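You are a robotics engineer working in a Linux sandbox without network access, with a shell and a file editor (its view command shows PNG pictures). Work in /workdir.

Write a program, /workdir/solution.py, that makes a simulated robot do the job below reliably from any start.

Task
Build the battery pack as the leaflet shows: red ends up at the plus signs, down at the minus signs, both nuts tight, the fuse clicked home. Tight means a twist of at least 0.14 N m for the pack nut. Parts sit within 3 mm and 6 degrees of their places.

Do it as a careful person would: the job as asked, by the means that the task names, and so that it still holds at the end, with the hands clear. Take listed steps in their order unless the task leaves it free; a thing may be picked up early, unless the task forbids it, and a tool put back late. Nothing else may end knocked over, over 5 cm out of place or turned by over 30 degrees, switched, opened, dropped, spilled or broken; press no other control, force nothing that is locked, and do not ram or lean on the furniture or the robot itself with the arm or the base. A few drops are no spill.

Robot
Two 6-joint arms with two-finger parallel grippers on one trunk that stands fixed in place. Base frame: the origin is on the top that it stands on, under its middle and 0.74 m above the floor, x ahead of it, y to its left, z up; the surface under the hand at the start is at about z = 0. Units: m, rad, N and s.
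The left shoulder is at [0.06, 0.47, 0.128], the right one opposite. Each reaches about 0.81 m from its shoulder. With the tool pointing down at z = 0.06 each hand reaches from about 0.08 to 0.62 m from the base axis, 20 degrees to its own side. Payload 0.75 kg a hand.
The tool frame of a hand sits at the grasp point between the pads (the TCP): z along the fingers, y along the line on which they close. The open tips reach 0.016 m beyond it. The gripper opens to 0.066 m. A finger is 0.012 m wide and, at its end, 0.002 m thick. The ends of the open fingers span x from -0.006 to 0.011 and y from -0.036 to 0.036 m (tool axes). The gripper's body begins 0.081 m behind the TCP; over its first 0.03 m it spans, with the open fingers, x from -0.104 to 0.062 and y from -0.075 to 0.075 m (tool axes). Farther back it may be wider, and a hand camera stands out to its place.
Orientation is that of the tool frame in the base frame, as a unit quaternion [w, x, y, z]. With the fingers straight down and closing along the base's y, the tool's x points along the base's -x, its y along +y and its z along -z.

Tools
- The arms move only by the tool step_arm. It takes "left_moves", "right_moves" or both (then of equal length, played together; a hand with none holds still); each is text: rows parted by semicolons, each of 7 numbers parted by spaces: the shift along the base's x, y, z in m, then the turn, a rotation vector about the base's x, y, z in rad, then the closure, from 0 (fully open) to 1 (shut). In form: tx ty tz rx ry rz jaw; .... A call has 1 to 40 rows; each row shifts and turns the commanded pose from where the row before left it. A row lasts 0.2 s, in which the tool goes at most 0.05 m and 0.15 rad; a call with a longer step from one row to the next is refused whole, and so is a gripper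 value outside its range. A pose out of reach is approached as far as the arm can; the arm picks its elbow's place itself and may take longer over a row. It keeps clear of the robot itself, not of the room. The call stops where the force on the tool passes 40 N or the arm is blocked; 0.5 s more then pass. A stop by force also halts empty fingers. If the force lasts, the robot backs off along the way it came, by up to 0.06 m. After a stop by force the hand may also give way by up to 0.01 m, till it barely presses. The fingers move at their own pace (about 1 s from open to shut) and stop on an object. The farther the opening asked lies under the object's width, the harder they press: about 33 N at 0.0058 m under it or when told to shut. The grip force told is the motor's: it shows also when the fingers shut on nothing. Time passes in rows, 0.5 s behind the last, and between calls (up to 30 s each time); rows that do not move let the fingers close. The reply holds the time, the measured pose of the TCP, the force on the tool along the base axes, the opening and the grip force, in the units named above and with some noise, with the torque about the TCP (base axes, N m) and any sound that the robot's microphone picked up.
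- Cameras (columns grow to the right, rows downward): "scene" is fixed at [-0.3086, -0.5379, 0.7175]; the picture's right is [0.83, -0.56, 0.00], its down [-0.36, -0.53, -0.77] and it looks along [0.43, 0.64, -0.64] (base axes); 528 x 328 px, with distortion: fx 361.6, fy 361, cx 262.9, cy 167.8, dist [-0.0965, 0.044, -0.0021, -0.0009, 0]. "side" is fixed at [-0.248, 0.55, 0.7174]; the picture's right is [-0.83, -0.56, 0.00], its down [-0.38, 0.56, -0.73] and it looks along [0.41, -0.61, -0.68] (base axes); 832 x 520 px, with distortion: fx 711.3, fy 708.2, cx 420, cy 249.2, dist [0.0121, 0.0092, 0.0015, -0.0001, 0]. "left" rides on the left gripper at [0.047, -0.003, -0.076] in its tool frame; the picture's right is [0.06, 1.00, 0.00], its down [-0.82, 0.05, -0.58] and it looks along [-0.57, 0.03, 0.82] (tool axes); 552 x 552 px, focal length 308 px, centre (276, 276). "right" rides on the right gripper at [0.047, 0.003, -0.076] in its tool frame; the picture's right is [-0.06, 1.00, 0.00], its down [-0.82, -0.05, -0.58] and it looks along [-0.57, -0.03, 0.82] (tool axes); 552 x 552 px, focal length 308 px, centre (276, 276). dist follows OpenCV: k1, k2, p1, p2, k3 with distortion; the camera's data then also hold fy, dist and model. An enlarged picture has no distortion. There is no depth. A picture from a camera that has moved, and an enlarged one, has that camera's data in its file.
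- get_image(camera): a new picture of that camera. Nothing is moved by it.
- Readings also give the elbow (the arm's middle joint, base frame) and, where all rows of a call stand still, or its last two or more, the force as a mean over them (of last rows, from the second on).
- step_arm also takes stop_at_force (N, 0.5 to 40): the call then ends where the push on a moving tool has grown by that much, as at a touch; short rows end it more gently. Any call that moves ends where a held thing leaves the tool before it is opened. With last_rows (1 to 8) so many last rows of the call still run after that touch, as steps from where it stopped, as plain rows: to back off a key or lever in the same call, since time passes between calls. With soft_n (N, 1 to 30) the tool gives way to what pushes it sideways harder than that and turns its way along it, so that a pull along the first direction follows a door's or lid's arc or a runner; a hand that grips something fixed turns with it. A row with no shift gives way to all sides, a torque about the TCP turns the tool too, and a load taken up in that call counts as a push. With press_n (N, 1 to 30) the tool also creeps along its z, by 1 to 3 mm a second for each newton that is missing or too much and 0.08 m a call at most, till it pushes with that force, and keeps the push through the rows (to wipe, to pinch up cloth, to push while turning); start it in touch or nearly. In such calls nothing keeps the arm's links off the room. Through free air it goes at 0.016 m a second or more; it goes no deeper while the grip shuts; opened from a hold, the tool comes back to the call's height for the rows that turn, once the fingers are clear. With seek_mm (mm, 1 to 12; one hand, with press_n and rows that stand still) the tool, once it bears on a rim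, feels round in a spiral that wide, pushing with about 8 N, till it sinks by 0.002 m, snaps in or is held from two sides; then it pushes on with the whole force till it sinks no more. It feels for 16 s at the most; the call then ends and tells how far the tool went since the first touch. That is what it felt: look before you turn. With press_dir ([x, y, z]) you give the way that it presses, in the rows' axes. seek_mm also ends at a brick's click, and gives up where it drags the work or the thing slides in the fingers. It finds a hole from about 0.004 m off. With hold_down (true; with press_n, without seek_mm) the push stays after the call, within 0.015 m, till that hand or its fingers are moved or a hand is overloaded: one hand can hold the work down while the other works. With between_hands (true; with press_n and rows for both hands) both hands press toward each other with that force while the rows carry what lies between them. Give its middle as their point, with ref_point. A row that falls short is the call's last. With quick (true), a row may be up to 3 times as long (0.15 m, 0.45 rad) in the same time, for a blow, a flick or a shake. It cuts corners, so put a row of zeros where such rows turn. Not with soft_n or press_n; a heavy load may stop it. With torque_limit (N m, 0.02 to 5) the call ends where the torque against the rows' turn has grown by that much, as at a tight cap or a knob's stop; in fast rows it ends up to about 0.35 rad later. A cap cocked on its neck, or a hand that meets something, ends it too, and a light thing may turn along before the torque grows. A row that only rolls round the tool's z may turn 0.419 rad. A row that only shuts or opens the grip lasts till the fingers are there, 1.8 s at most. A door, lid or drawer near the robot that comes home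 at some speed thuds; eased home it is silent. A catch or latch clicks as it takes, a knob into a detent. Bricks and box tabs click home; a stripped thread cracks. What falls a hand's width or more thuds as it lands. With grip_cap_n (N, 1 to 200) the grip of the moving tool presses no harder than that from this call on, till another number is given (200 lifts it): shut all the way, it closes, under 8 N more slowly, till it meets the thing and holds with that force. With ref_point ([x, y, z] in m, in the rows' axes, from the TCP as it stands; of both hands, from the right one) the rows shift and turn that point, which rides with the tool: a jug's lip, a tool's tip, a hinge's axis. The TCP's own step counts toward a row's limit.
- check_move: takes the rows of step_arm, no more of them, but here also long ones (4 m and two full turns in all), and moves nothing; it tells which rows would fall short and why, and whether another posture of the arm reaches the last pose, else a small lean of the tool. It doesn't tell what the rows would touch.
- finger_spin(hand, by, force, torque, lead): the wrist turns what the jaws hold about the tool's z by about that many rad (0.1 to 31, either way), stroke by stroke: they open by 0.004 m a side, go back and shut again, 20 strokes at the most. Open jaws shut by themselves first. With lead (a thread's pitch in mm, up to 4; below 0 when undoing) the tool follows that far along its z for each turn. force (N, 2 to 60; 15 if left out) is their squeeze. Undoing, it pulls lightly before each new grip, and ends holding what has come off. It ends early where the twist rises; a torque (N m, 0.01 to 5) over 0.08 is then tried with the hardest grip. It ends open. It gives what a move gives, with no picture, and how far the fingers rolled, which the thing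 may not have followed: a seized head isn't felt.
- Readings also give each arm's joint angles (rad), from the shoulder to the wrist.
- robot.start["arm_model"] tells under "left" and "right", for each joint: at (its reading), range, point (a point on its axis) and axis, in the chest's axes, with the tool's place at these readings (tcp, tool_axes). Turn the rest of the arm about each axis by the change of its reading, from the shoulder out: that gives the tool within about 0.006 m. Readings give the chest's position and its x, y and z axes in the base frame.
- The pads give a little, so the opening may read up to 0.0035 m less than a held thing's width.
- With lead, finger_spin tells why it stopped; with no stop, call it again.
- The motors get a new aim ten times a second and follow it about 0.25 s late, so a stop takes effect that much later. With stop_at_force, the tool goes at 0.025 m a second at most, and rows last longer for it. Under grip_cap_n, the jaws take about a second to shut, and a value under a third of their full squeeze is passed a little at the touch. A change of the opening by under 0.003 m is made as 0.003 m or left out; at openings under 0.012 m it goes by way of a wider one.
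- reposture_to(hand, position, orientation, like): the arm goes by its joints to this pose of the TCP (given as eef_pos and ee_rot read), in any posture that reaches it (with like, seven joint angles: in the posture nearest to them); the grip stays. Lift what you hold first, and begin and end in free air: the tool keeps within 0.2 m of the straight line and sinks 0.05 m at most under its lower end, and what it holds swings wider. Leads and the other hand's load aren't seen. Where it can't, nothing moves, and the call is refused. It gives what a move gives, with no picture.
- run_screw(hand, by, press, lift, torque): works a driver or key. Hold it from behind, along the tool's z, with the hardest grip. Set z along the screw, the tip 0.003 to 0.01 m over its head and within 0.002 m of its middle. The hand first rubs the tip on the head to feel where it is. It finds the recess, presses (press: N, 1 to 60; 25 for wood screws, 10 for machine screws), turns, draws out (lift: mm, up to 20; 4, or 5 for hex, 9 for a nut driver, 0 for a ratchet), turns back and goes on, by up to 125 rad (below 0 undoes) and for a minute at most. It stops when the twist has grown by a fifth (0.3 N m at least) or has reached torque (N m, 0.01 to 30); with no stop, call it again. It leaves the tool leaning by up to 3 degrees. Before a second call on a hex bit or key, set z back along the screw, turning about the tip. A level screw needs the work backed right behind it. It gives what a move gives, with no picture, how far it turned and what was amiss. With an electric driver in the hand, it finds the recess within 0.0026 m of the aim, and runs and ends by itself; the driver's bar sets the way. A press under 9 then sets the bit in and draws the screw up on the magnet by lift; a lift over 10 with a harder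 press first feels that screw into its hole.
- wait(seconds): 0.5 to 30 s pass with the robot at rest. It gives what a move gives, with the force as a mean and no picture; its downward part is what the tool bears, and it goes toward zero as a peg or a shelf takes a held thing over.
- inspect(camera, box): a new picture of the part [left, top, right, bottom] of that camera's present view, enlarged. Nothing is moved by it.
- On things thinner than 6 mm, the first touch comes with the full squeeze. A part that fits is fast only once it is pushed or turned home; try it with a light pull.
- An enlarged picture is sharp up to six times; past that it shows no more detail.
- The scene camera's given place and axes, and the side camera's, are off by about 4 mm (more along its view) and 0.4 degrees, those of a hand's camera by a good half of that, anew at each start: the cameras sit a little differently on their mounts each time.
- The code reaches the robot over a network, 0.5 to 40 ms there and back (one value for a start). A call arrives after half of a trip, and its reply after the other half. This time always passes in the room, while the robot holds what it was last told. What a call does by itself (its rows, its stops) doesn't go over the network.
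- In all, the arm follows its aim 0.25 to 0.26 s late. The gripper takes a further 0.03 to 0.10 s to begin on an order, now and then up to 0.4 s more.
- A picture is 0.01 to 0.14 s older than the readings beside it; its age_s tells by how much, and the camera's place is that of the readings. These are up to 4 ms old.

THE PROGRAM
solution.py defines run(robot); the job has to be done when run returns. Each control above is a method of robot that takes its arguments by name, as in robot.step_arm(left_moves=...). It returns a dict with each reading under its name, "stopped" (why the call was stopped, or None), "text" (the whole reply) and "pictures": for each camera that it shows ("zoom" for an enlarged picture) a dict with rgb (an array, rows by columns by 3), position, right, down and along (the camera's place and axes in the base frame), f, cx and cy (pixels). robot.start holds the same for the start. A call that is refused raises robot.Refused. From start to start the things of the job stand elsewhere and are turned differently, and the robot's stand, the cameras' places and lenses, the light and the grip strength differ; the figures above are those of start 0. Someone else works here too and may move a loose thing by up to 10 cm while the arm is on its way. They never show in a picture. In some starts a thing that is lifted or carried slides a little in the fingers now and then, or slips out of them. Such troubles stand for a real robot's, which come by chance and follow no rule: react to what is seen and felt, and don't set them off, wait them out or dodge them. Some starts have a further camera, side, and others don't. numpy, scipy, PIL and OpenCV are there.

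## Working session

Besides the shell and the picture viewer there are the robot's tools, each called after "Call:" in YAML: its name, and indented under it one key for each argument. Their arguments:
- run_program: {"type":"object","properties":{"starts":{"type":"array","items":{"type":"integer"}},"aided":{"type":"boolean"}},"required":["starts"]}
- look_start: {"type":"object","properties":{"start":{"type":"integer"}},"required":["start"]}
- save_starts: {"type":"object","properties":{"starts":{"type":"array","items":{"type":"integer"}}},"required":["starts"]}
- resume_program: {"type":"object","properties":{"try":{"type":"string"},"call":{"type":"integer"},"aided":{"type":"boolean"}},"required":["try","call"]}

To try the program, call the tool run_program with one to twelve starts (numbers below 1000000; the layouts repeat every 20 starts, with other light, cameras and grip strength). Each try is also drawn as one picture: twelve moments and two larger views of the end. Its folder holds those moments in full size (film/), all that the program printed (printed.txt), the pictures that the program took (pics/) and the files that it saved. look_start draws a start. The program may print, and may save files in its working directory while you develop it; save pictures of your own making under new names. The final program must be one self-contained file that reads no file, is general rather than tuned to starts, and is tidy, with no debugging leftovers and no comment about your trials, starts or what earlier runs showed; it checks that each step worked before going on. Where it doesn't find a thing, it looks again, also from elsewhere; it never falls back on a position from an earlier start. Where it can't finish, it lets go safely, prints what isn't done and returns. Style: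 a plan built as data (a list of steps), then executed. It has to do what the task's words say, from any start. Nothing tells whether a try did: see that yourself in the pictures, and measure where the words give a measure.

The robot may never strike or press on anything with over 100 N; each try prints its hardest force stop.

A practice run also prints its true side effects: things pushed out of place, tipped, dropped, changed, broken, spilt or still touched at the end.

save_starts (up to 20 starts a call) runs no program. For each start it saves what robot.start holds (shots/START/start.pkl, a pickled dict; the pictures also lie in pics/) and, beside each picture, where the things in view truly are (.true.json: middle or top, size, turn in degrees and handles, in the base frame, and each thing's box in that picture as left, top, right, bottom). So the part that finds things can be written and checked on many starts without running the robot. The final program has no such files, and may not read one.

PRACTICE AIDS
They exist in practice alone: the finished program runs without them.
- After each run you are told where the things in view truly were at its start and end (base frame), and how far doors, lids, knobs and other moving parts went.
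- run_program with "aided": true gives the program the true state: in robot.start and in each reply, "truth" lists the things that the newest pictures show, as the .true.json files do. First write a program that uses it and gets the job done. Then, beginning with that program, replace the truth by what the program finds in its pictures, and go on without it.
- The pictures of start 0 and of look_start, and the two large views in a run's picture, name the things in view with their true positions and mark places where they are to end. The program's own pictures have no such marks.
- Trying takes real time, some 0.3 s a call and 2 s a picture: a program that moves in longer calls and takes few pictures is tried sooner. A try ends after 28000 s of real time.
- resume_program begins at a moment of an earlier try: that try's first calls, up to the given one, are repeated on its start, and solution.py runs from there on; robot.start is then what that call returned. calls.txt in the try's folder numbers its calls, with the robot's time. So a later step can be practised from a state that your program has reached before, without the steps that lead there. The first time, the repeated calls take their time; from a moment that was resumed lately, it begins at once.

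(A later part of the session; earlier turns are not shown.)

```bash
cd /workdir/dev; cat src/a_geom.py src/b_shape.py
```

```text
import contextlib
import copy
import itertools

import cv2
import numpy as np
from scipy.spatial import ConvexHull
from scipy.spatial.transform import Rotation

MM = 1e-3
DEG = np.pi / 180
EX, EY, EZ = np.eye(3)


# ---------------------------------------------------------------- geometry

def rot(vector):
    return cv2.Rodrigues(np.array(vector, float))[0]


def rotvec(matrix):
    return Rotation.from_matrix(matrix).as_rotvec()


def pose(position=(0, 0, 0), matrix=np.eye(3)):
    T = np.eye(4)
    T[:3, :3], T[:3, 3] = matrix, position
    return T


def flat(x, y, z=0.0, yaw=0.0):
    return pose((x, y, z), rot(yaw * EZ))


def inv(T):
    return pose(-T[:3, :3].T @ T[:3, 3], T[:3, :3].T)


def apply(T, points):
    return np.asarray(points, float) @ T[:3, :3].T + T[:3, 3]


def nudge(six):
    return pose(six[:3], rot(six[3:]))


def six_of(T):
    return np.r_[T[:3, 3], rotvec(T[:3, :3])]


def gap_between(A, B):
    """The shift and the turn, along the base's axes, that take pose A to pose B."""
    return np.r_[B[:3, 3] - A[:3, 3], rotvec(B[:3, :3] @ A[:3, :3].T)]


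def within(shifts, turns):
    """A tolerance, given in mm and degrees."""
    return np.r_[np.array(shifts) * MM, np.array(turns) * DEG]


def twists(T, points, axes):
    """How a frame shifts and turns, along its own axes, when it is turned about each of these lines."""
    return np.vstack([T[:3, :3].T @ np.cross(axes, T[:3, 3] - points).T, T[:3, :3].T @ np.transpose(axes)])


def carried(T):
    """How a frame at T shifts and turns, along its own axes, with a nudge of the frame that carries it."""
    return np.hstack([np.vstack([T[:3, :3].T, np.zeros((3, 3))]), twists(T, np.zeros(3), np.eye(3))])


def shifted(T, shift):
    return pose(T[:3, 3] + shift, T[:3, :3])


def unit(v):
    return np.asarray(v, float) / max(np.linalg.norm(v), 1e-12)


def norm(v):
    return float(np.linalg.norm(v))


def wrap(angle):
    return (angle + np.pi) % (2 * np.pi) - np.pi


def yaw_of(T):
    return float(np.arctan2(T[1, 0], T[0, 0]))


def angle_between(a, b):
    return float(np.arccos(np.clip(unit(a) @ unit(b), -1, 1)))


def swing(a, b):
    """The least rotation that takes direction a to direction b."""
    axis = np.cross(a, b)
    if norm(axis) < 1e-9:
        axis = np.cross(a, EX if abs(unit(a)[0]) < 0.9 else EY)
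    return rot(unit(axis) * angle_between(a, b))


def between(A, B, share):
    turn = rotvec(B[:3, :3] @ A[:3, :3].T)
    return pose(A[:3, 3] + share * (B[:3, 3] - A[:3, 3]), rot(share * turn) @ A[:3, :3])


def fingers_down(yaw):
    """Tool axes with the fingers down and the hand's camera looking along yaw."""
    return rot(yaw * EZ) @ np.diag([-1.0, 1.0, -1.0])


# ---------------------------------------------------------------- shapes: their edges, what they hide, their room

# A paint is a mix of red, green and blue that is higher on a surface than around it.
RED = (1.0, -0.6, -0.45)
GREEN = (-0.7, 1.0, -0.6)
BLUE = (-0.6, -0.5, 1.0)
ORANGE = (1.0, -0.1, -0.9)
YELLOW = (0.5, 0.3, -0.9)
RED_RIM = (1.0, -0.3, -0.3)
BLUE_RIM = (-0.4, 0.0, 1.0)
DARK = (-0.2, -0.5, -0.2)
WHITE = (0.5, -0.2, 0.3)
NOT_BLUE = (0.6, 0.4, -0.9)
NOT_GREEN = (0.7, -1.0, 0.15)
ANY = (0.0, 0.0, 0.0)
NO_EDGE = np.zeros((0, 12))


def minus(paint):
    return tuple(-c for c in paint)


def straight_edge(a, b, inward, paint, gap):
    """Rows of point, tangent, inward direction and paint."""
    a, b = np.array(a, float), np.array(b, float)
    count = max(1, int(round(norm(b - a) / gap)))
    points = a + np.outer((np.arange(count) + 0.5) / count, b - a)
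    return np.hstack([points, np.tile(np.r_[unit(b - a), inward, paint], (count, 1))])


def round_edge(x, y, z, radius, paint, gap):
    count = max(12, int(round(2 * np.pi * radius / gap)))
    turn = (np.arange(count) + 0.5) * 2 * np.pi / count
    out = np.c_[np.cos(turn), np.sin(turn), np.zeros(count)]
    return np.hstack([out * radius + (x, y, z), np.cross(EZ, out), -out, np.tile(paint, (count, 1))])


class Mark:
    """Edges without a body: they show wherever nothing hides them, and only to an eye that they face squarely enough."""

    solid = False

    def __init__(self, rows, facing=None, squarely=0.2):
        self.rows, self.facing, self.squarely = rows, facing, squarely

    def edges(self, eye):
        faces = self.facing is None or unit(eye - self.rows[0, :3]) @ self.facing > self.squarely
        return self.rows if faces else NO_EDGE


class Solid:
    """The convex hull of some corners (mm). Without foot, the edges that it stands on, in its shadow, are left out."""

    solid = True

    def __init__(self, corners, paint=None, gap=3.0, foot=True):
        hull = ConvexHull(np.array(corners) * MM)
        self.corners, self.triangles = hull.points, hull.points[hull.simplices]
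        self.faces = np.unique(hull.equations.round(9), axis=0)
        rims = [np.zeros((0, 18))]
        for i, j in ((i, j) for i, near in enumerate(hull.neighbors) for j in near if paint and i < j):
            one, other = hull.equations[[i, j], :3]
            if norm(one - other) > 1e-6 and (foot or one[2] + other[2] > -1e-6):
                ends = hull.points[np.intersect1d(hull.simplices[i], hull.simplices[j])]
                rows = straight_edge(*ends, -one - other, paint, gap * MM)
                rims.append(np.hstack([rows, np.tile(np.r_[one, other], (len(rows), 1))]))
        self.rims = np.vstack(rims)

    def edges(self, eye):
        one, other = (np.sum((eye - self.rims[:, :3]) * self.rims[:, k:k + 3], axis=1) > 0 for k in (12, 15))
        return self.rims[one != other, :12]

    def hides(self, points, eye):
        height = points @ self.faces[:, :3].T + self.faces[:, 3] + 1e-4
        rate = (eye - points) @ self.faces[:, :3].T
        cross = -height / np.where(np.abs(rate) < 1e-12, 1e-12, rate)
        return np.where(rate < 0, cross, 0).max(1) < np.where(rate >= 0, cross, 1).min(1)

    def distance(self, points):
        return (points @ self.faces[:, :3].T + self.faces[:, 3]).max(1)

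    def skin(self, gap):
        points = []
        for triangle in self.triangles:
            count = int(np.linalg.norm(triangle - np.roll(triangle, 1, axis=0), axis=1).max() / gap) + 1
            shares = [(i, j, count - i - j) for i in range(count + 1) for j in range(count + 1 - i)]
            points.append(np.array(shares) @ triangle / count)
        points = np.vstack([self.corners, *points])
        return points[np.unique((points / gap).round(), axis=0, return_index=True)[1]]


class Rod:
    """A cylinder along the part's z (mm); ends names the ends whose outline shows."""

    solid = True

    def __init__(self, x, y, zs, radius, paint=None, ends=(0, 1), gap=2.0):
        self.at, self.zs, self.radius = np.array([x, y]) * MM, np.array(zs) * MM, radius * MM
        self.paint, self.ends, self.gap = paint, ends, gap * MM
        self.corners = np.array(list(itertools.product((x - radius, x + radius), (y - radius, y + radius), zs))) * MM

    def edges(self, eye):
        if self.paint is None:
            return NO_EDGE
        rows, to_eye = [NO_EDGE], eye[:2] - self.at
        if norm(to_eye) > 1.3 * self.radius:
            for side in (-1, 1):
                turn = np.arctan2(to_eye[1], to_eye[0]) + side * np.arccos(self.radius / norm(to_eye))
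                out = np.array([np.cos(turn), np.sin(turn)])
                ends = [np.r_[self.at + self.radius * out, z] for z in self.zs]
                rows.append(straight_edge(*ends, np.r_[-out, 0], self.paint, self.gap))
        for end in self.ends:
            ring = round_edge(*self.at, self.zs[end], self.radius, self.paint, self.gap)
            wall_shows = np.sum((ring[:, :3] - eye) * ring[:, 6:9], axis=1) > 0
            face_shows = (eye[2] - self.zs[end]) * (2 * end - 1) > 0
            ring[:, 8] = 1 - 2 * end
            rows.append(ring[wall_shows != face_shows])
        return np.vstack(rows)

    def hides(self, points, eye):
        way, off = eye - points, points[:, :2] - self.at
        way[np.abs(way) < 1e-9] = 1e-9
        a, b = np.sum(way[:, :2] ** 2, axis=1), np.sum(way[:, :2] * off, axis=1)
        root = b * b - a * (np.sum(off ** 2, axis=1) - (self.radius - 1e-4) ** 2)
        half = np.sqrt(np.maximum(root, 0))
        z0, z1 = (self.zs[0] + 1e-4 - points[:, 2]) / way[:, 2], (self.zs[1] - 1e-4 - points[:, 2]) / way[:, 2]
        enter = np.maximum.reduce([(-b - half) / a, np.minimum(z0, z1), np.zeros(len(a))])
        leave = np.minimum.reduce([(-b + half) / a, np.maximum(z0, z1), np.ones(len(a))])
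        return (root > 0) & (enter < leave)

    def distance(self, points):
        out = np.linalg.norm(points[:, :2] - self.at, axis=1) - self.radius
        return np.maximum.reduce([out, self.zs[0] - points[:, 2], points[:, 2] - self.zs[1]])

    def skin(self, gap):
        levels = np.linspace(*self.zs, int(np.ptp(self.zs) / gap) + 2)
        return np.vstack([round_edge(*self.at, z, self.radius, ANY, gap)[:, :3] for z in levels])


def box(xs, ys, zs, *look, **more):
    return Solid(list(itertools.product(xs, ys, zs)), *look, **more)


def bevelled(xs, ys, zs, bevel, *look, **more):
    spans = np.array([xs, ys, zs], float)
    return Solid([corner for axis in np.eye(3)
                  for corner in itertools.product(*(spans + np.outer(1 - axis, (bevel, -bevel))))], *look, **more)


def disc(x, y, z, radius, paint, gap=2.0):
    return Mark(round_edge(x * MM, y * MM, z * MM, radius * MM, paint, gap * MM))


def band(z, radius, paint):
    """A border round a cylinder, with the paint above it."""
    rows = round_edge(0, 0, z * MM, radius * MM, paint, 1.5 * MM)
    rows[:, 6:9] = EZ
    return Mark(rows)


def polygon(corners, paint, gap, *facing):
    corners = np.array(corners) * MM
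    return Mark(np.vstack([straight_edge(a, b, unit(corners.mean(0) - (a + b) / 2), paint, gap * MM)
                           for a, b in zip(corners, np.roll(corners, -1, axis=0))]), *facing)


def patch(xs, ys, z, paint, gap=2.0):
    return polygon([(xs[0], ys[0], z), (xs[1], ys[0], z), (xs[1], ys[1], z), (xs[0], ys[1], z)], paint, gap)


class Shape:
    """Pieces in one frame."""

    def __init__(self, *pieces):
        self.pieces, self.solids = pieces, [piece for piece in pieces if piece.solid]
        self.corners = np.vstack([piece.corners for piece in self.solids] or [np.zeros(3)])
        self.middle = (self.corners.min(0) + self.corners.max(0)) / 2
        self.radius = np.linalg.norm(self.corners - self.middle, axis=1).max()

    def edges(self, eye):
        rows = np.vstack([piece.edges(eye) for piece in self.pieces])
        return rows[~self.hides(rows[:, :3], eye)]

    def hides(self, points, eye):
        hidden, way = np.zeros(len(points), bool), points - eye
        off = np.linalg.norm(np.cross(way, self.middle - eye), axis=1)
        near = np.flatnonzero(off <= self.radius * np.linalg.norm(way, axis=1))
        for piece in self.solids if len(near) else ():
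            hidden[near] |= piece.hides(points[near], eye)
        return hidden

    def distance(self, points):
        """How far each point is from the shape, at the least."""
        distance = np.linalg.norm(points - self.middle, axis=1) - self.radius
        near = np.flatnonzero(distance < 0.03)
        if len(near):
            distance[near] = np.min([piece.distance(points[near]) for piece in self.solids], axis=0)
        return distance

    def skin(self, gap):
        return np.vstack([piece.skin(gap) for piece in self.solids])


class Placed:
    """A shape as a piece of another one; unless it is shown, it only hides things and takes room."""

    solid = True

    def __init__(self, shape, T, shown):
        self.shape, self.pose, self.back, self.shown = shape, T, inv(T), shown
        self.corners = apply(T, shape.corners)

    def edges(self, eye):
        if not self.shown:
            return NO_EDGE
        rows, turn = self.shape.edges(apply(self.back, eye)), self.back[:3, :3]
        return np.hstack([apply(self.pose, rows[:, :3]), rows[:, 3:6] @ turn, rows[:, 6:9] @ turn, rows[:, 9:]])

    def hides(self, points, eye):
        return self.shape.hides(apply(self.back, points), apply(self.back, eye))

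    def distance(self, points):
        return self.shape.distance(apply(self.back, points))
```

```bash
cd /workdir/dev; cat src/c_fit.py src/d_body.py
```

```text
# ---------------------------------------------------------------- fitting shapes to pictures

class View:
    """A picture with its camera's pose; cover lists (shape, pose) of things that may be in the way."""

    def __init__(self, picture, camera, cover=()):
        self.rgb = picture["rgb"].astype(np.float32)
        self.f, self.centre = picture["f"], np.array([picture["cx"], picture["cy"]]) - 0.5
        self.camera, self.cover = camera, list(cover)
        self.size = np.array(self.rgb.shape[1::-1])
        self.blurs = {}

    def behind(self, cover):
        """The same picture with more things in the way."""
        view = copy.copy(self)
        view.cover = self.cover + list(cover)
        return view

    def blurred(self, width):
        if width not in self.blurs:
            self.blurs[width] = cv2.GaussianBlur(self.rgb, (0, 0), width)
        return self.blurs[width]

    def project(self, points):
        local = apply(inv(self.camera), points)
        return self.centre + self.f * local[..., :2] / np.maximum(local[..., 2:], 1e-3)

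    def scale(self, point):
        """Pixels to the metre at a point."""
        return self.f / max(apply(inv(self.camera), point)[2], 0.03)

    def on_level(self, pixels, z):
        pixels = (np.asarray(pixels, float) - self.centre) / self.f
        ray = np.concatenate([pixels, np.ones(pixels.shape[:-1] + (1,))], axis=-1) @ self.camera[:3, :3].T
        return self.camera[:3, 3] + ray * (z - self.camera[2, 3]) / np.minimum(ray[..., 2:], -1e-3)

    def shows(self, points):
        """Which of the points are in the picture and not behind its cover."""
        pixels = self.project(points)
        shown = np.all((pixels > 3) & (pixels < self.size - 4), axis=1)
        for shape, T in self.cover:
            back = inv(T)
            shown &= ~shape.hides(apply(back, points), apply(back, self.camera[:3, 3]))
        return shown

    def sample(self, pixels, blur=0.6):
        pixels = np.asarray(pixels, np.float32)
        return cv2.remap(self.blurred(blur), pixels[..., 0], pixels[..., 1], cv2.INTER_LINEAR,
                         borderMode=cv2.BORDER_REPLICATE)

    def outline(self, shape, T):
        """The shape's visible edge points: in its own frame, in the picture, outward normals, paints."""
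        rows = shape.edges(apply(inv(T), self.camera[:3, 3]))
        rows = rows[self.shows(apply(T, rows[:, :3]))]
        pixels, ahead, inside = (self.project(apply(T, rows[:, :3] + 1e-4 * step))
                                 for step in (0, rows[:, 3:6], rows[:, 6:9]))
        normals = (ahead - pixels)[:, ::-1] * (1, -1)
        normals /= np.maximum(np.linalg.norm(normals, axis=1, keepdims=True), 1e-9)
        normals *= np.where(np.sum(normals * (inside - pixels), axis=1) > 0, -1, 1)[:, None]
        return rows[:, :3], pixels, normals, rows[:, 9:]

    def exposure(self, shape, T):
        """The share of the shape's edges that this picture would show."""
        rows = shape.edges(apply(inv(T), self.camera[:3, 3]))
        return float(np.mean(self.shows(apply(T, rows[:, :3])))) if len(rows) else 0.0


def contrast(step, paints):
    """How well colour steps (inside less outside; points by tries by rgb) agree with the paints."""
    plain = 0.4 * np.sqrt(np.einsum("ntc,ntc->nt", step, step))
    return np.where(np.any(paints, axis=1)[:, None], (step @ paints[:, :, None].astype(np.float32))[..., 0], plain)


def find_edges(view, shape, T, reach):
    """For each visible edge point, how far out along its normal the edge is seen (pixels), or nan."""
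    points, pixels, normals, paints = view.outline(shape, T)
    if not len(points):
        return points, pixels, normals, np.zeros(0)
    offsets = np.arange(-reach - 1, reach + 1.01, 0.5)
    profile = view.sample(pixels[:, None] + offsets[None, :, None] * normals[:, None])
    score, offsets = contrast(profile[:, :-4] - profile[:, 4:], paints), offsets[2:-2]
    peaks = (score[:, 1:-1] >= score[:, :-2]) & (score[:, 1:-1] > score[:, 2:]) & (score[:, 1:-1] > 9)
    liking = peaks * np.sqrt(np.abs(score[:, 1:-1])) * np.exp(-0.5 * (offsets[1:-1] / reach) ** 2)
    best, rows = liking.argmax(1) + 1, np.arange(len(points))
    before, top, after = (score[rows, best + k] for k in (-1, 0, 1))
    found = offsets[best] + 0.25 * (before - after) / np.minimum(before - 2 * top + after, -1e-6)
    return points, pixels, normals, np.where(peaks.any(1), found, np.nan)


def snap(view, shape, guesses, reach, across=EZ):
    """Slide each guessed pose by up to reach, square to across, to where its edges match; the best come first."""
    flats = swing(EZ, across)[:, :2].T
    span = reach * view.scale(guesses[0][:3, 3])
    steps = int(np.clip(span / 1.5, 2, 14))
    slides = np.array([pair for pair in itertools.product(range(-steps, steps + 1), repeat=2)
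                       if np.hypot(*pair) <= steps]) @ flats * reach / steps
    stride = round(max(1.5, span / steps) * 2) / 2
    ranked = []
    for T in guesses:
        points, _, normals, paints = view.outline(shape, T)
        if len(points) < 12:
            continue
        some = slice(None, None, max(1, len(points) // 120))
        pixels, out = view.project(apply(T, points[some])[:, None] + slides), stride * normals[some, None]
        step = view.sample(pixels - out, 0.6 * stride) - view.sample(pixels + out, 0.6 * stride)
        score = np.clip(contrast(step, paints[some]), -10, 35).mean(0) * len(points) / (len(points) + 15)
        score *= 1 - 0.15 * np.sum(slides ** 2, axis=1) / reach ** 2
        ranked.append((score.max(), shifted(T, slides[score.argmax()])))
    return [T for _, T in sorted(ranked, key=lambda pair: -pair[0])]


class Fit:
    """A fitted pose, the share and number of edge points that agree, and what they tell (information)."""

    def __init__(self, T, share=0.0, count=0, information=np.zeros((6, 6))):
        self.pose, self.share, self.count, self.information = T, share, count, information

    @property
    def merit(self):
        return self.share * self.count / (self.count + 8)


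def best_of(fits):
    return max(fits, key=lambda found: found.merit, default=Fit(np.eye(4)))


def fit(view, shape, T, spread, prior=None, reaches=(6, 4, 3, 2, 2), axes=np.eye(3)):
    """Fit the shape's pose; spread is how far it may be from prior, along (mm) and about (degrees) the axes."""
    prior = T if prior is None else prior
    to_axes = np.kron(np.eye(2), axes.T @ prior[:3, :3]) / (np.array(spread) * np.repeat([MM, DEG], 3))[:, None]
    stiffness = to_axes.T @ to_axes
    for reach in reaches:
        points, pixels, normals, gaps = find_edges(view, shape, T, reach)
        total, seen = len(gaps), np.isfinite(gaps)
        if seen.sum() < 8:
            return Fit(T)
        points, pixels, normals, gaps = points[seen], pixels[seen], normals[seen], gaps[seen]
        moved = points + 1e-6 * np.concatenate([np.eye(3)[:, None] + 0 * points, np.cross(np.eye(3)[:, None], points)])
        slopes = 1e6 * np.sum((view.project(apply(T, moved)) - pixels) * normals, axis=2).T
        away, step = six_of(inv(prior) @ T), np.zeros(6)
        for scale in np.geomspace(reach, max(0.7, reach / 4), 5):
            weights = 1 / (1 + ((gaps - slopes @ step) / scale) ** 2) ** 2
            information = slopes.T @ (weights[:, None] * slopes)
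            step = np.linalg.solve(information + stiffness, slopes.T @ (weights * gaps) - stiffness @ away)
        T = T @ nudge(step)
    agree = int(np.sum(np.abs(gaps - slopes @ step) < max(1.0, 0.25 * MM * view.scale(T[:3, 3]))))
    return Fit(T, agree / total, agree, information)


def polish(view, shape, found, spread, prior, tilts):
    """Try the fit again from poses tilted by each of these angles, since a steep view tells little of the tilt."""
    for tilt in tilts:
        middle = pose(apply(found.pose, shape.middle * (1, 1, 0.6)))
        turns = [pose(matrix=rot(tilt * DEG * np.array([np.cos(way), np.sin(way), 0]))) for way in np.arange(6) * 60 * DEG]
        found = best_of([found] + [fit(view, shape, middle @ turn @ inv(middle) @ found.pose, spread, prior, (5, 3, 2, 2))
                                   for turn in turns])
    return found
# ---------------------------------------------------------------- the robot's body

JOINTS = [0, 1, 3, 4, 5, 6]
LOWEST = np.array([-3.0, -1.75, 0.1, -2.88, 0.33, -2.88])
HIGHEST = np.array([3.0, 1.16, 3.04, 2.88, 2.05, 2.88])
UPPER_ARM, FOREARM, HAND = np.array([0.05955, 0, 0.3]), 0.3, 0.1997
TRUNK_FOOT, TRUNK_WAY = np.array([0, 0, 0.11]), unit(np.array([-0.3, 0, 0.39]))
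OPENING = 0.066
TIP = 0.016
PAD_MIDDLE = 0.0034
STAND_OFF = 0.04
MOUNTS = {"left": nudge([0.047, -0.003, -0.076, -0.49044, -0.46129, 1.45982]),
          "right": nudge([0.047, 0.003, -0.076, -0.46907, -0.49763, 1.57467])}


def about_y(angle):
    c, s = np.cos(angle), np.sin(angle)
    return np.array([[c, 0, s], [0, 1, 0], [-s, 0, c]])


def about_z(angle):
    c, s = np.cos(angle), np.sin(angle)
    return np.array([[c, -s, 0], [s, c, 0], [0, 0, 1]])


class Chain:
    """Kinematics of one arm: waist, shoulder, elbow, forearm roll, wrist pitch, wrist roll."""

    def __init__(self, side):
        self.sign = 1 if side == "left" else -1
        self.shoulder = np.array([0.06, 0.47 * self.sign, 0.128])

    def frames(self, q):
        """The tool's pose, and a point on each joint's axis with that axis."""
        upper = about_z(-self.sign * q[0]) @ about_y(q[1])
        fore = upper @ about_y(q[2])
        hand = fore @ about_z(-self.sign * q[3]) @ about_y(q[4])
        elbow = self.shoulder + upper @ UPPER_ARM
        wrist = elbow + FOREARM * fore[:, 2]
        points = np.array([self.shoulder, self.shoulder, elbow, wrist, wrist, wrist])
        axes = np.array([-self.sign * EZ, upper[:, 1], upper[:, 1], -self.sign * fore[:, 2], hand[:, 1],
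                         -self.sign * hand[:, 2]])
        return pose(wrist + HAND * hand[:, 2], hand @ about_z(-self.sign * q[5])), points, axes

    def tool(self, q):
        return self.frames(q)[0]

    def jacobian(self, q, point=(0, 0, 0)):
        T, points, axes = self.frames(q)
        return np.vstack([np.cross(axes, apply(T, point) - points).T, axes.T])

    def solve(self, T):
        """The joint angles for this pose, with the elbow up and the wrist bent forward, or None."""
        wrist = T[:3, 3] - HAND * T[:3, 2] - self.shoulder
        upper, bend = norm(UPPER_ARM), np.arctan2(UPPER_ARM[0], UPPER_ARM[2])
        cosine = (wrist @ wrist - upper ** 2 - FOREARM ** 2) / (2 * upper * FOREARM)
        if abs(cosine) > 0.96:
            return None
        heading, fold = np.arctan2(wrist[1], wrist[0]), np.arccos(cosine)
        lift = np.arctan2(norm(wrist[:2]), wrist[2]) - np.arctan2(FOREARM * np.sin(fold), upper + FOREARM * cosine)
        rest = (about_z(heading) @ about_y(lift + fold)).T @ T[:3, :3]
        first, pitch = np.arctan2(rest[1, 2], rest[0, 2]), np.arccos(np.clip(rest[2, 2], -1, 1))
        last = yaw_of((about_z(first) @ about_y(pitch)).T @ rest)
        q = np.array([-self.sign * heading, lift - bend, fold + bend, -self.sign * first, pitch, -self.sign * last])
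        return q if np.all((q > LOWEST) & (q < HIGHEST)) and (wrist[0] > 0.08 or self.clears_trunk(q)) else None

    def clears_trunk(self, q):
        """Tells if the forearm keeps its distance from the robot's own leaning trunk."""
        forearm = np.linspace(*self.frames(q)[1][2:4], 12)
        return np.linalg.norm(np.cross(forearm - TRUNK_FOOT, TRUNK_WAY), axis=1).min() > 0.115

    def gravity(self, q):
        """A rough measure of the weight's torque on each joint (N m)."""
        T, points, axes = self.frames(q)
        masses = ((0.7, (points[1] + points[2]) / 2, 2), (0.7, (points[2] + points[3]) / 2, 3),
                  (0.7, apply(T, (0, 0, -0.12)), 6))
        return sum(np.sum(np.cross(at - points, -9.81 * mass * EZ) * axes, axis=1) * (np.arange(6) < carriers)
                   for mass, at, carriers in masses)

    def strain(self, q):
        """How awkward a posture is: it grows near the ends of the joints' ranges and of the arm's reach."""
        spare = np.minimum(q - LOWEST, HIGHEST - q)
        return float(np.sum(np.clip(1 - spare / 0.3, 0, 1) ** 2) + np.clip((1.2 - q[2]) / 0.5, 0, 2) ** 2)


def finger_corners(width):
    """The corners of the three lengths of each finger (mm, tool frame)."""
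    levels = ((16, -2, 9, 0, 2.5), (-14, -13.5, 15, 2.7, 15.5), (-38, -19, 20, 5.5, 28), (-81, -25, 28, 7, 42))
    rings = [[(x, y, z) for x in (x0, x1) for y in (y0, y1)] for z, x0, x1, y0, y1 in levels]
    return [(np.array(a + b) + (0, width / MM / 2, 0)) * (1, side, 1)
            for side in (-1, 1) for a, b in zip(rings, rings[1:])]


PALM = [box((-40, 40), (-75, 75), (-120, -81)), box((-108, -40), (-24, 24), (-150, -81)),
        box((35, 65), (-15, 15), (-110, -68)), box((-40, 40), (-40, 40), (-230, -120))]


class Hand:
    """A hand at one opening: its shape, what its fingers hide, and its skin with the room that each point needs."""

    made = {}

    def __init__(self, width):
        fingers = [Solid(corners) for corners in finger_corners(width)]
        self.shape = Shape(*fingers, *PALM)
        self.cover = Shape(*(Solid(c + 1.2 * np.sign(c - c.mean(0))) for c in finger_corners(width)))
        self.skin = np.vstack([piece.skin(gap * MM) for piece, gap in zip(self.shape.solids, (2.5, 5, 8) * 2 + (10,) * 4)])
        self.room = np.clip(0.08 * (0.006 - self.skin[:, 2]), 0, 0.008)

    @classmethod
    def at(cls, width):
        key = int(round(width / MM))
        if key not in cls.made:
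            cls.made[key] = cls(key * MM)
        return cls.made[key]


def finger_edges(width):
    """The edges of the finger ends that a hand's camera sees against whatever lies behind."""
    rows = []
    for side in (-1, 1):
        near, far, back, outer, root = ((x * MM, side * (width / 2 + y * MM), z * MM) for x, y, z in (
            (8.4, 0, 16), (-1.5, 0, 16), (-12.7, 3.2, -14), (8.4, 2.06, 16), (14.4, 14.9, -14)))
        rows += [straight_edge(near, far, -EZ, DARK, 0.7 * MM), straight_edge(far, back, EX + side * EY, DARK, 1.5 * MM),
                 straight_edge(outer, root, -EX - EZ, DARK, 1.5 * MM)]
    return Shape(Mark(np.vstack(rows)))
```

```bash
cd /workdir/dev; cat src/e_arm.py
```

```text
# ---------------------------------------------------------------- moving the arms

FAST, STEADY, SLOW = (0.036, 0.13), (0.016, 0.08), (0.004, 0.03)
STILL = np.array([0.015, 0.02, 0.03, 0.04, 0.04, 0.08]) * DEG
# A joint trails its aim by its friction, which grows with the weight that it bears, and sags under that weight.
FRICTION = np.array([0.11, 0.6, 0.58, 0.09, 0.21, 0.17]) * DEG
FRICTION_BY_WEIGHT = np.array([0, 0.095, -0.065, -0.052, 0.188, 0]) * DEG
SAG = np.array([0, -0.252, -0.115, -0.822, -0.4, 0]) * DEG
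STIFFNESS = np.array([43, 265, 227, 10.4, 37, 10.4])
JOINT_SCATTER, AIM_SCATTER = np.full(6, 0.07 * DEG), np.r_[np.array([0.5, 0.5, 1.0]) * MM, [0.1 * DEG] * 3]


class Trouble(Exception):
    """Something did not go as planned."""


class Blocked(Trouble):
    """An arm has no way to where it is wanted."""


def told_camera(picture):
    axes = np.array([picture[name] for name in ("right", "down", "along")]).T
    return pose(picture["position"], Rotation.from_matrix(axes).as_matrix())


class Arm:
    """One arm. Its joints trail their aims, so each aim leads its joint; a Kalman filter keeps track of the aim."""

    def __init__(self, robot, side):
        self.side, self.chain = side, Chain(side)
        self.offsets, self.mount, self.jaw = np.zeros(6), MOUNTS[side], 0.0
        self.load, self.grasp, self.grip = None, None, np.eye(4)
        lens = robot.start["pictures"][side]
        self.focus, self.centre, self.size = lens["f"], (lens["cx"], lens["cy"]), np.array(lens["rgb"].shape[1::-1])
        self.note(robot.start)
        self.told_mount = inv(self.chain.tool(self.read)) @ told_camera(lens)
        self.resync()

    def note(self, reply):
        w, x, y, z = reply[self.side + "_ee_rot"]
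        self.read, self.width = np.array(reply[self.side + "_joint angles"])[JOINTS], reply[self.side + "_gripper_width"]
        self.locate(pose(reply[self.side + "_eef_pos"], Rotation.from_quat([x, y, z, w]).as_matrix()))

    def locate(self, told):
        """Refine the joints' readings by the tool's pose, which is told more finely."""
        trust = np.repeat([10.0, 0.7], 3)
        slopes = trust[:, None] * self.chain.jacobian(self.read)
        error = trust * gap_between(self.chain.tool(self.read), told)
        self.read = self.read + np.linalg.solve(slopes.T @ slopes + np.eye(6), slopes.T @ error)
        if self.load:
            self.load.pose = self.tool @ self.grip

    def resync(self):
        """Take it that the aim just holds the arm where it stands, as it does after a call that the robot steered."""
        self.bias, self.ways = np.zeros(6), np.zeros(6)
        self.aimed = self.read + self.lead(self.joints, self.ways)
        self.aim = self.chain.tool(self.aimed)
        self.doubt = np.diag(np.r_[within((1.5, 1.5, 4), (0.5, 0.5, 0.5)), JOINT_SCATTER] ** 2)

    @property
    def joints(self):
        return self.read + self.offsets

    @property
    def tool(self):
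        return self.chain.tool(self.joints)

    @property
    def camera(self):
        return self.tool @ self.mount

    @property
    def rolled(self):
        """The wrist's roll, counted in the way that tightens a nut."""
        return -self.chain.sign * self.read[5]

    def outlook(self, tool, cover):
        """A blank picture from this hand's camera at a tool pose, which tells what would be in sight."""
        blank = dict(rgb=np.zeros((*self.size[::-1], 1)), f=self.focus, cx=self.centre[0], cy=self.centre[1])
        return View(blank, tool @ self.mount, [(Hand.at(self.width).cover, tool), *cover])

    def lead(self, q, ways):
        """How far the aims have to be ahead of joints that move in these ways."""
        weight = self.chain.gravity(q)
        return self.bias + SAG * weight + ways * (FRICTION + FRICTION_BY_WEIGHT * np.abs(weight))

    def line(self, goal, start=None):
        """Joint angles along the straight way to a pose, or None where it is out of reach."""
        path = [self.joints if start is None else start]
        here = self.chain.tool(path[0])
        way = gap_between(here, goal)
        count = int(max(norm(way[:3]) / 0.01, norm(way[3:]) / 0.08)) + 1
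        for share in np.arange(1, count + 1) / count:
            q = self.chain.solve(between(here, goal, share))
            if q is None or np.abs(q - path[-1]).max() > 0.6:
                return None
            path.append(q)
        return path

    def sweep(self, goal, start=None):
        """Joint angles along the way to other joint angles."""
        start = self.joints if start is None else start
        return list(np.linspace(start, goal, int(np.abs(goal - start).max() / 0.05) + 2))

    def aims_for(self, path, pace):
        """One aim for each row, easing in and out, and the way in which each joint moves last."""
        path, tools = np.array(path), [self.chain.tool(q) for q in path]
        steps = [gap_between(a, b) for a, b in zip(tools, tools[1:])]
        rows = np.r_[0, np.cumsum([max(norm(s[:3]) / pace[0], norm(s[3:]) / pace[1], 1e-9) for s in steps])]
        speeds = np.r_[0.5, np.ones(int(np.ceil(rows[-1] - 1.2))), 0.5, 0.2] if rows[-1] > 0.7 else np.array([2.0, 1.0])
        marks = np.r_[0, np.cumsum(speeds)] * rows[-1] / speeds.sum()
        stops = np.stack([np.interp(marks, rows, column) for column in path.T], axis=1)
        ways = np.sign(np.diff(stops, axis=0)) * (np.ptp(stops, axis=0) > STILL)
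        return [q - self.offsets + self.lead(q, way) for q, way in zip(stops[1:], ways)], ways[-1]

    def rows_for(self, aims):
        rows = []
        for q in aims:
            goal = self.chain.tool(q)
            way = gap_between(self.aim, goal)
            for left in range(int(max(norm(way[:3]) / 0.048, norm(way[3:]) / 0.145)) + 1, 0, -1):
                step = np.round(gap_between(self.aim, goal) / left, 4)
                self.aim = pose(self.aim[:3, 3] + step[:3], rot(step[3:]) @ self.aim[:3, :3])
                rows.append(step)
            self.aimed = q
        return rows

    def scatter(self):
        """The covariance of where the joints come to rest."""
        slopes = np.linalg.inv(self.chain.jacobian(self.aimed)) * AIM_SCATTER
        return slopes @ slopes.T + np.diag(JOINT_SCATTER ** 2)

    def learn(self, before, ways):
        """Correct what is known of the aim, and of each joint's own bias, by where a move in free air has ended."""
        fading, used = np.exp(-norm(self.read - before) / 0.4 - 0.05), ways * (self.read - before) > 0.04 * DEG
        keeps, fresh = np.r_[np.ones(6), [fading] * 6], np.r_[np.zeros(6), (1 - fading ** 2) * JOINT_SCATTER ** 2]
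        self.bias, self.doubt = fading * self.bias, np.outer(keeps, keeps) * self.doubt + np.diag(fresh)
        to_base = np.block([[np.eye(3), np.zeros((3, 3))], [np.zeros((3, 3)), self.aim[:3, :3]]])
        slopes = np.hstack([np.linalg.solve(self.chain.jacobian(self.aimed), to_base), -np.eye(6)])[used]
        gain = self.doubt @ slopes.T @ np.linalg.inv(slopes @ self.doubt @ slopes.T + self.scatter()[np.ix_(used, used)])
        step = gain @ (self.read + self.lead(self.joints, ways) - self.aimed)[used]
        log_lag(self, before, ways)  #dev
        self.doubt -= gain @ slopes @ self.doubt
        self.aim = pose(self.aim[:3, 3] + step[:3], self.aim[:3, :3] @ rot(step[3:6]))
        self.bias += step[6:]

    def correction(self, goal, point, slack):
        """The step that brings a point of the tool to its place, with few joints moving and fewer turning round."""
        error = gap_between(self.tool @ pose(point), goal @ pose(point)) / slack
        slopes, scatter = self.chain.jacobian(self.joints, point) / slack[:, None], self.scatter()
        best = (np.inf, None)
        for used in map(np.array, itertools.product((0.0, 1.0), repeat=6)):
            some = slopes * used
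            step = np.linalg.solve(some.T @ some + 25 * np.eye(6), some.T @ error)
            turning = np.diag((step * self.ways <= 0) * (0.15 * FRICTION) ** 2)
            cost = np.sum((error - some @ step) ** 2) + 0.6 * np.trace(some @ (scatter + turning) @ some.T)
            best = min(best, (cost, step), key=lambda pair: pair[0])
        return best[1]


class Body:
    """Both arms, and the calls that move them."""

    def __init__(self, robot):
        self.robot, self.reply = robot, robot.start
        self.left, self.right = self.arms = Arm(robot, "left"), Arm(robot, "right")

    def other(self, arm):
        return self.right if arm is self.left else self.left

    def call(self, control, **arguments):
        try:
            self.reply = getattr(self.robot, control)(**arguments)
        except self.robot.Refused as refusal:
            raise Trouble(f"{control} was refused: {refusal}") from refusal
        for arm in self.arms:
            arm.note(self.reply)
        return self.reply

    def play(self, rows, **options):
        """Play rows (by arm) together; tells why they were stopped, if they were."""
        count = max(len(some) for some in rows.values())
        for first in range(0, count, 40):
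            texts = {}
            for arm, some in rows.items():
                some = (list(some) + [np.zeros(6)] * count)[first:min(count, first + 40)]
                texts[arm.side + "_moves"] = ";".join(" ".join(f"{x:.4f}" for x in (*row, arm.jaw)) for row in some)
            reply = self.call("step_arm", **texts, **options)
            stopped = reply["stopped"] or "out of reach" * ("out of reach" in reply["text"])
            for arm in rows if stopped else ():
                arm.resync()
            for arm in self.arms:
                if arm.load and (arm.width < 0.0015 or arm in rows and "left the tool" in stopped):
                    self.lose(arm)
            if stopped:
                return stopped
        return None

    def lose(self, arm):
        thing, arm.load = arm.load, None
        thing.sure = self.other(arm).load is thing
        thing.fallen = not thing.sure and thing.kind in LOOSE
        raise Trouble(f"the {thing} slipped out of the fingers")

    def follow(self, routes, pace=FAST, free=True):
        """Move arms along routes (paths of joint angles, one after another); free: they touch nothing at the end."""
        rows, ends = {}, {}
        for arm, route in routes.items():
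            plans = [arm.aims_for(path, pace) for path in route]
            rows[arm] = arm.rows_for([aim for aims, _ in plans for aim in aims]) + [np.zeros(6)] * (2 if pace is FAST else 1)
            ends[arm] = route[-1][0] - arm.offsets, plans[-1][1]
            arm.ways = np.where(plans[-1][1], plans[-1][1], arm.ways)
        stopped = self.play(rows)
        if stopped:
            raise (Blocked if stopped == "out of reach" else Trouble)(f"a move was stopped: {stopped}")
        for arm in routes if free else ():
            arm.learn(*ends[arm])

    def straight(self, arm, goal, pace=STEADY, free=True):
        path = arm.line(goal)
        if path is None:
            raise Blocked(f"the {arm.side} arm does not reach")
        self.follow({arm: [path]}, pace, free)

    def steer(self, arm, goal, point, slack, free=True):
        """One short step toward a pose; tells the shift and turn that a point of the tool then still lacks."""
        self.follow({arm: [[arm.joints, arm.joints + arm.correction(goal, point, slack)]]}, STEADY, free)
        error = gap_between(arm.tool @ pose(point), goal @ pose(point))
        trace("     steer", error * np.repeat([1e3, 57.3], 3))  #dev
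        return error

    def settle(self, arm, goal, point, slack, tries):
        """Correct the pose in free air till a point of the tool is at its place, within slack."""
        error = gap_between(arm.tool @ pose(point), goal @ pose(point))
        for _ in range(tries):
            if norm(error / slack) < 1.25:
                break
            error = self.steer(arm, goal, point, slack)
            if norm(error[:3]) > 0.007:
                raise Trouble(f"the {arm.side} hand is held up")

    def set_jaw(self, arm, width):
        self.roll(arm, width, 0)

    def roll(self, arm, width, angle, step=0.4, **options):
        """Bring the jaws to a width, then turn the hand about its own axis; tells why that was stopped, if it was."""
        arm.jaw, count = float(np.clip(1 - width / OPENING, 0, 1)), int(np.ceil(abs(angle) / step))
        row = np.r_[0, 0, 0, np.round(arm.aim[:3, 2] * angle / max(count, 1), 4)]
        arm.aim = pose(arm.aim[:3, 3], rot(row[3:] * count) @ arm.aim[:3, :3])
        arm.aimed = arm.aimed - np.r_[np.zeros(5), arm.chain.sign * angle]
        return self.play({arm: [np.zeros(6)] + [row] * count + [np.zeros(6)] * bool(count)}, **options)

    def press(self, arm, forces):
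        """Push straight down with each force (N) in turn till something is heard, then ease off; tells if it was."""
        give = -arm.chain.jacobian(arm.joints, (0, 0, TIP))[2] / STIFFNESS
        start, heard = arm.read + arm.lead(arm.joints, np.zeros(6)), False
        for force in forces:
            stopped = self.play({arm: arm.rows_for(np.linspace(arm.aimed, start + force * give, 3)[1:]) + [np.zeros(6)] * 3})
            heard = any(sound in self.reply["text"] for sound in ("snap", "click"))
            say(self, arm, "press", force, stopped)  #dev
            if stopped or heard or norm(self.reply[arm.side + "_force"]) > 33:
                break
        eased = arm.read + arm.lead(arm.joints, np.zeros(6)) + 6 * give
        self.play({arm: arm.rows_for(np.linspace(arm.aimed, eased, 4)[1:]) + [np.zeros(6)] * 2})
        say(self, arm, "eased")  #dev
        return heard

    def view(self, arm, points=None):
        """A picture from a hand's camera, enlarged to hold the given points."""
        box = None
        if points is not None:
            local = apply(inv(arm.camera), points)
            depth = np.maximum(local[:, 2:], 0.01)
            pixels = np.clip(arm.centre + arm.focus * local[:, :2] / depth, 0, arm.size)
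            least = max(arm.size.min() / 4, 0.085 * arm.focus / depth.mean())
            side = int(min(max(1.15 * np.ptp(pixels, axis=0).max() + 20, least), arm.size.min()))
            corner = np.clip((pixels.min(0) + pixels.max(0) - side) / 2, 0, arm.size - side).astype(int)
            if side < 0.85 * arm.size.min():
                box = [int(x) for x in (*corner, *(corner + side))]
        if box:
            picture = self.robot.inspect(camera=arm.side, box=box)["pictures"]["zoom"]
        else:
            picture = self.robot.get_image(camera=arm.side)["pictures"][arm.side]
        arm.locate(told_camera(picture) @ inv(arm.told_mount))
        return View(picture, arm.camera, [(Hand.at(each.width).cover if each is arm else Hand.at(each.width).shape,
                                           each.tool) for each in self.arms])


class Calibration:
    """Finds the arms' joint offsets and camera mounts from sightings of the fingers and of one standing thing."""

    SPREAD = np.r_[np.tile(np.r_[np.array([0.7, 0.7, 0.7, 4, 4, 4]) * DEG, [2.5 * MM] * 3, [0.25 * DEG] * 3], 2), 1, 1, 1]
    FLOOR = np.diag(np.square([0.15 * MM] * 3 + [0.12 * DEG] * 3))

    def __init__(self, arms):
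        self.arms, self.fingers, self.sightings = arms, [], []
        self.values = np.zeros(27)
        self.set_arms()

    @property
    def thing(self):
        return flat(*self.values[24:26], 0, self.values[26])

    def weight(self, found):
        return np.linalg.inv(4 * np.linalg.inv(found.information + 1e-3 * np.eye(6)) + self.FLOOR)

    def has_fingers(self, arm):
        return any(sighting[0] is arm for sighting in self.fingers)

    def add_fingers(self, arm, view, found):
        self.fingers.append((arm, None, inv(view.camera) @ found.pose, self.weight(found)))

    def add(self, arm, view, found):
        if not self.sightings:
            self.values[24:] = *found.pose[:2, 3], yaw_of(found.pose)
        self.sightings.append((arm, arm.read, inv(view.camera) @ found.pose, self.weight(found)))

    def solve(self):
        """Fit all sightings and set the arms; tells the worst misfit, in standard deviations."""
        for turn in range(10):
            prior = np.r_[self.values[:24], 0, 0, 0]
            stiffness, pull, worst = np.diag(self.SPREAD ** -2), -prior / self.SPREAD ** 2, 0
            for arm, read, seen, weight in self.fingers + self.sightings:
                first, slopes = 12 * self.arms.index(arm), np.zeros((6, 27))
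                expected = inv(MOUNTS[arm.side] @ nudge(self.values[first + 6:first + 12]))
                if read is not None:
                    tool, points, axes = arm.chain.frames(read + self.values[first:first + 6])
                    expected = expected @ inv(tool) @ self.thing
                    slopes[:, first:first + 6] = -twists(self.thing, points, axes)
                    slopes[:3, 24:26], slopes[5, 26] = self.thing[:2, :3].T, 1
                slopes[:, first + 6:first + 12] = -carried(expected)
                error = six_of(inv(expected) @ seen)
                worst = max(worst, np.sqrt(error @ weight @ error))
                weight = weight / (1 + (error @ weight @ error) / 9 * (turn > 3))
                stiffness += slopes.T @ weight @ slopes
                pull += slopes.T @ weight @ error
            self.values += np.linalg.solve(stiffness, pull)
        self.set_arms()
        return worst

    def set_arms(self):
        for arm, values in zip(self.arms, self.values[:24].reshape(2, 12)):
            arm.offsets, arm.mount = values[:6].copy(), MOUNTS[arm.side] @ nudge(values[6:])
```

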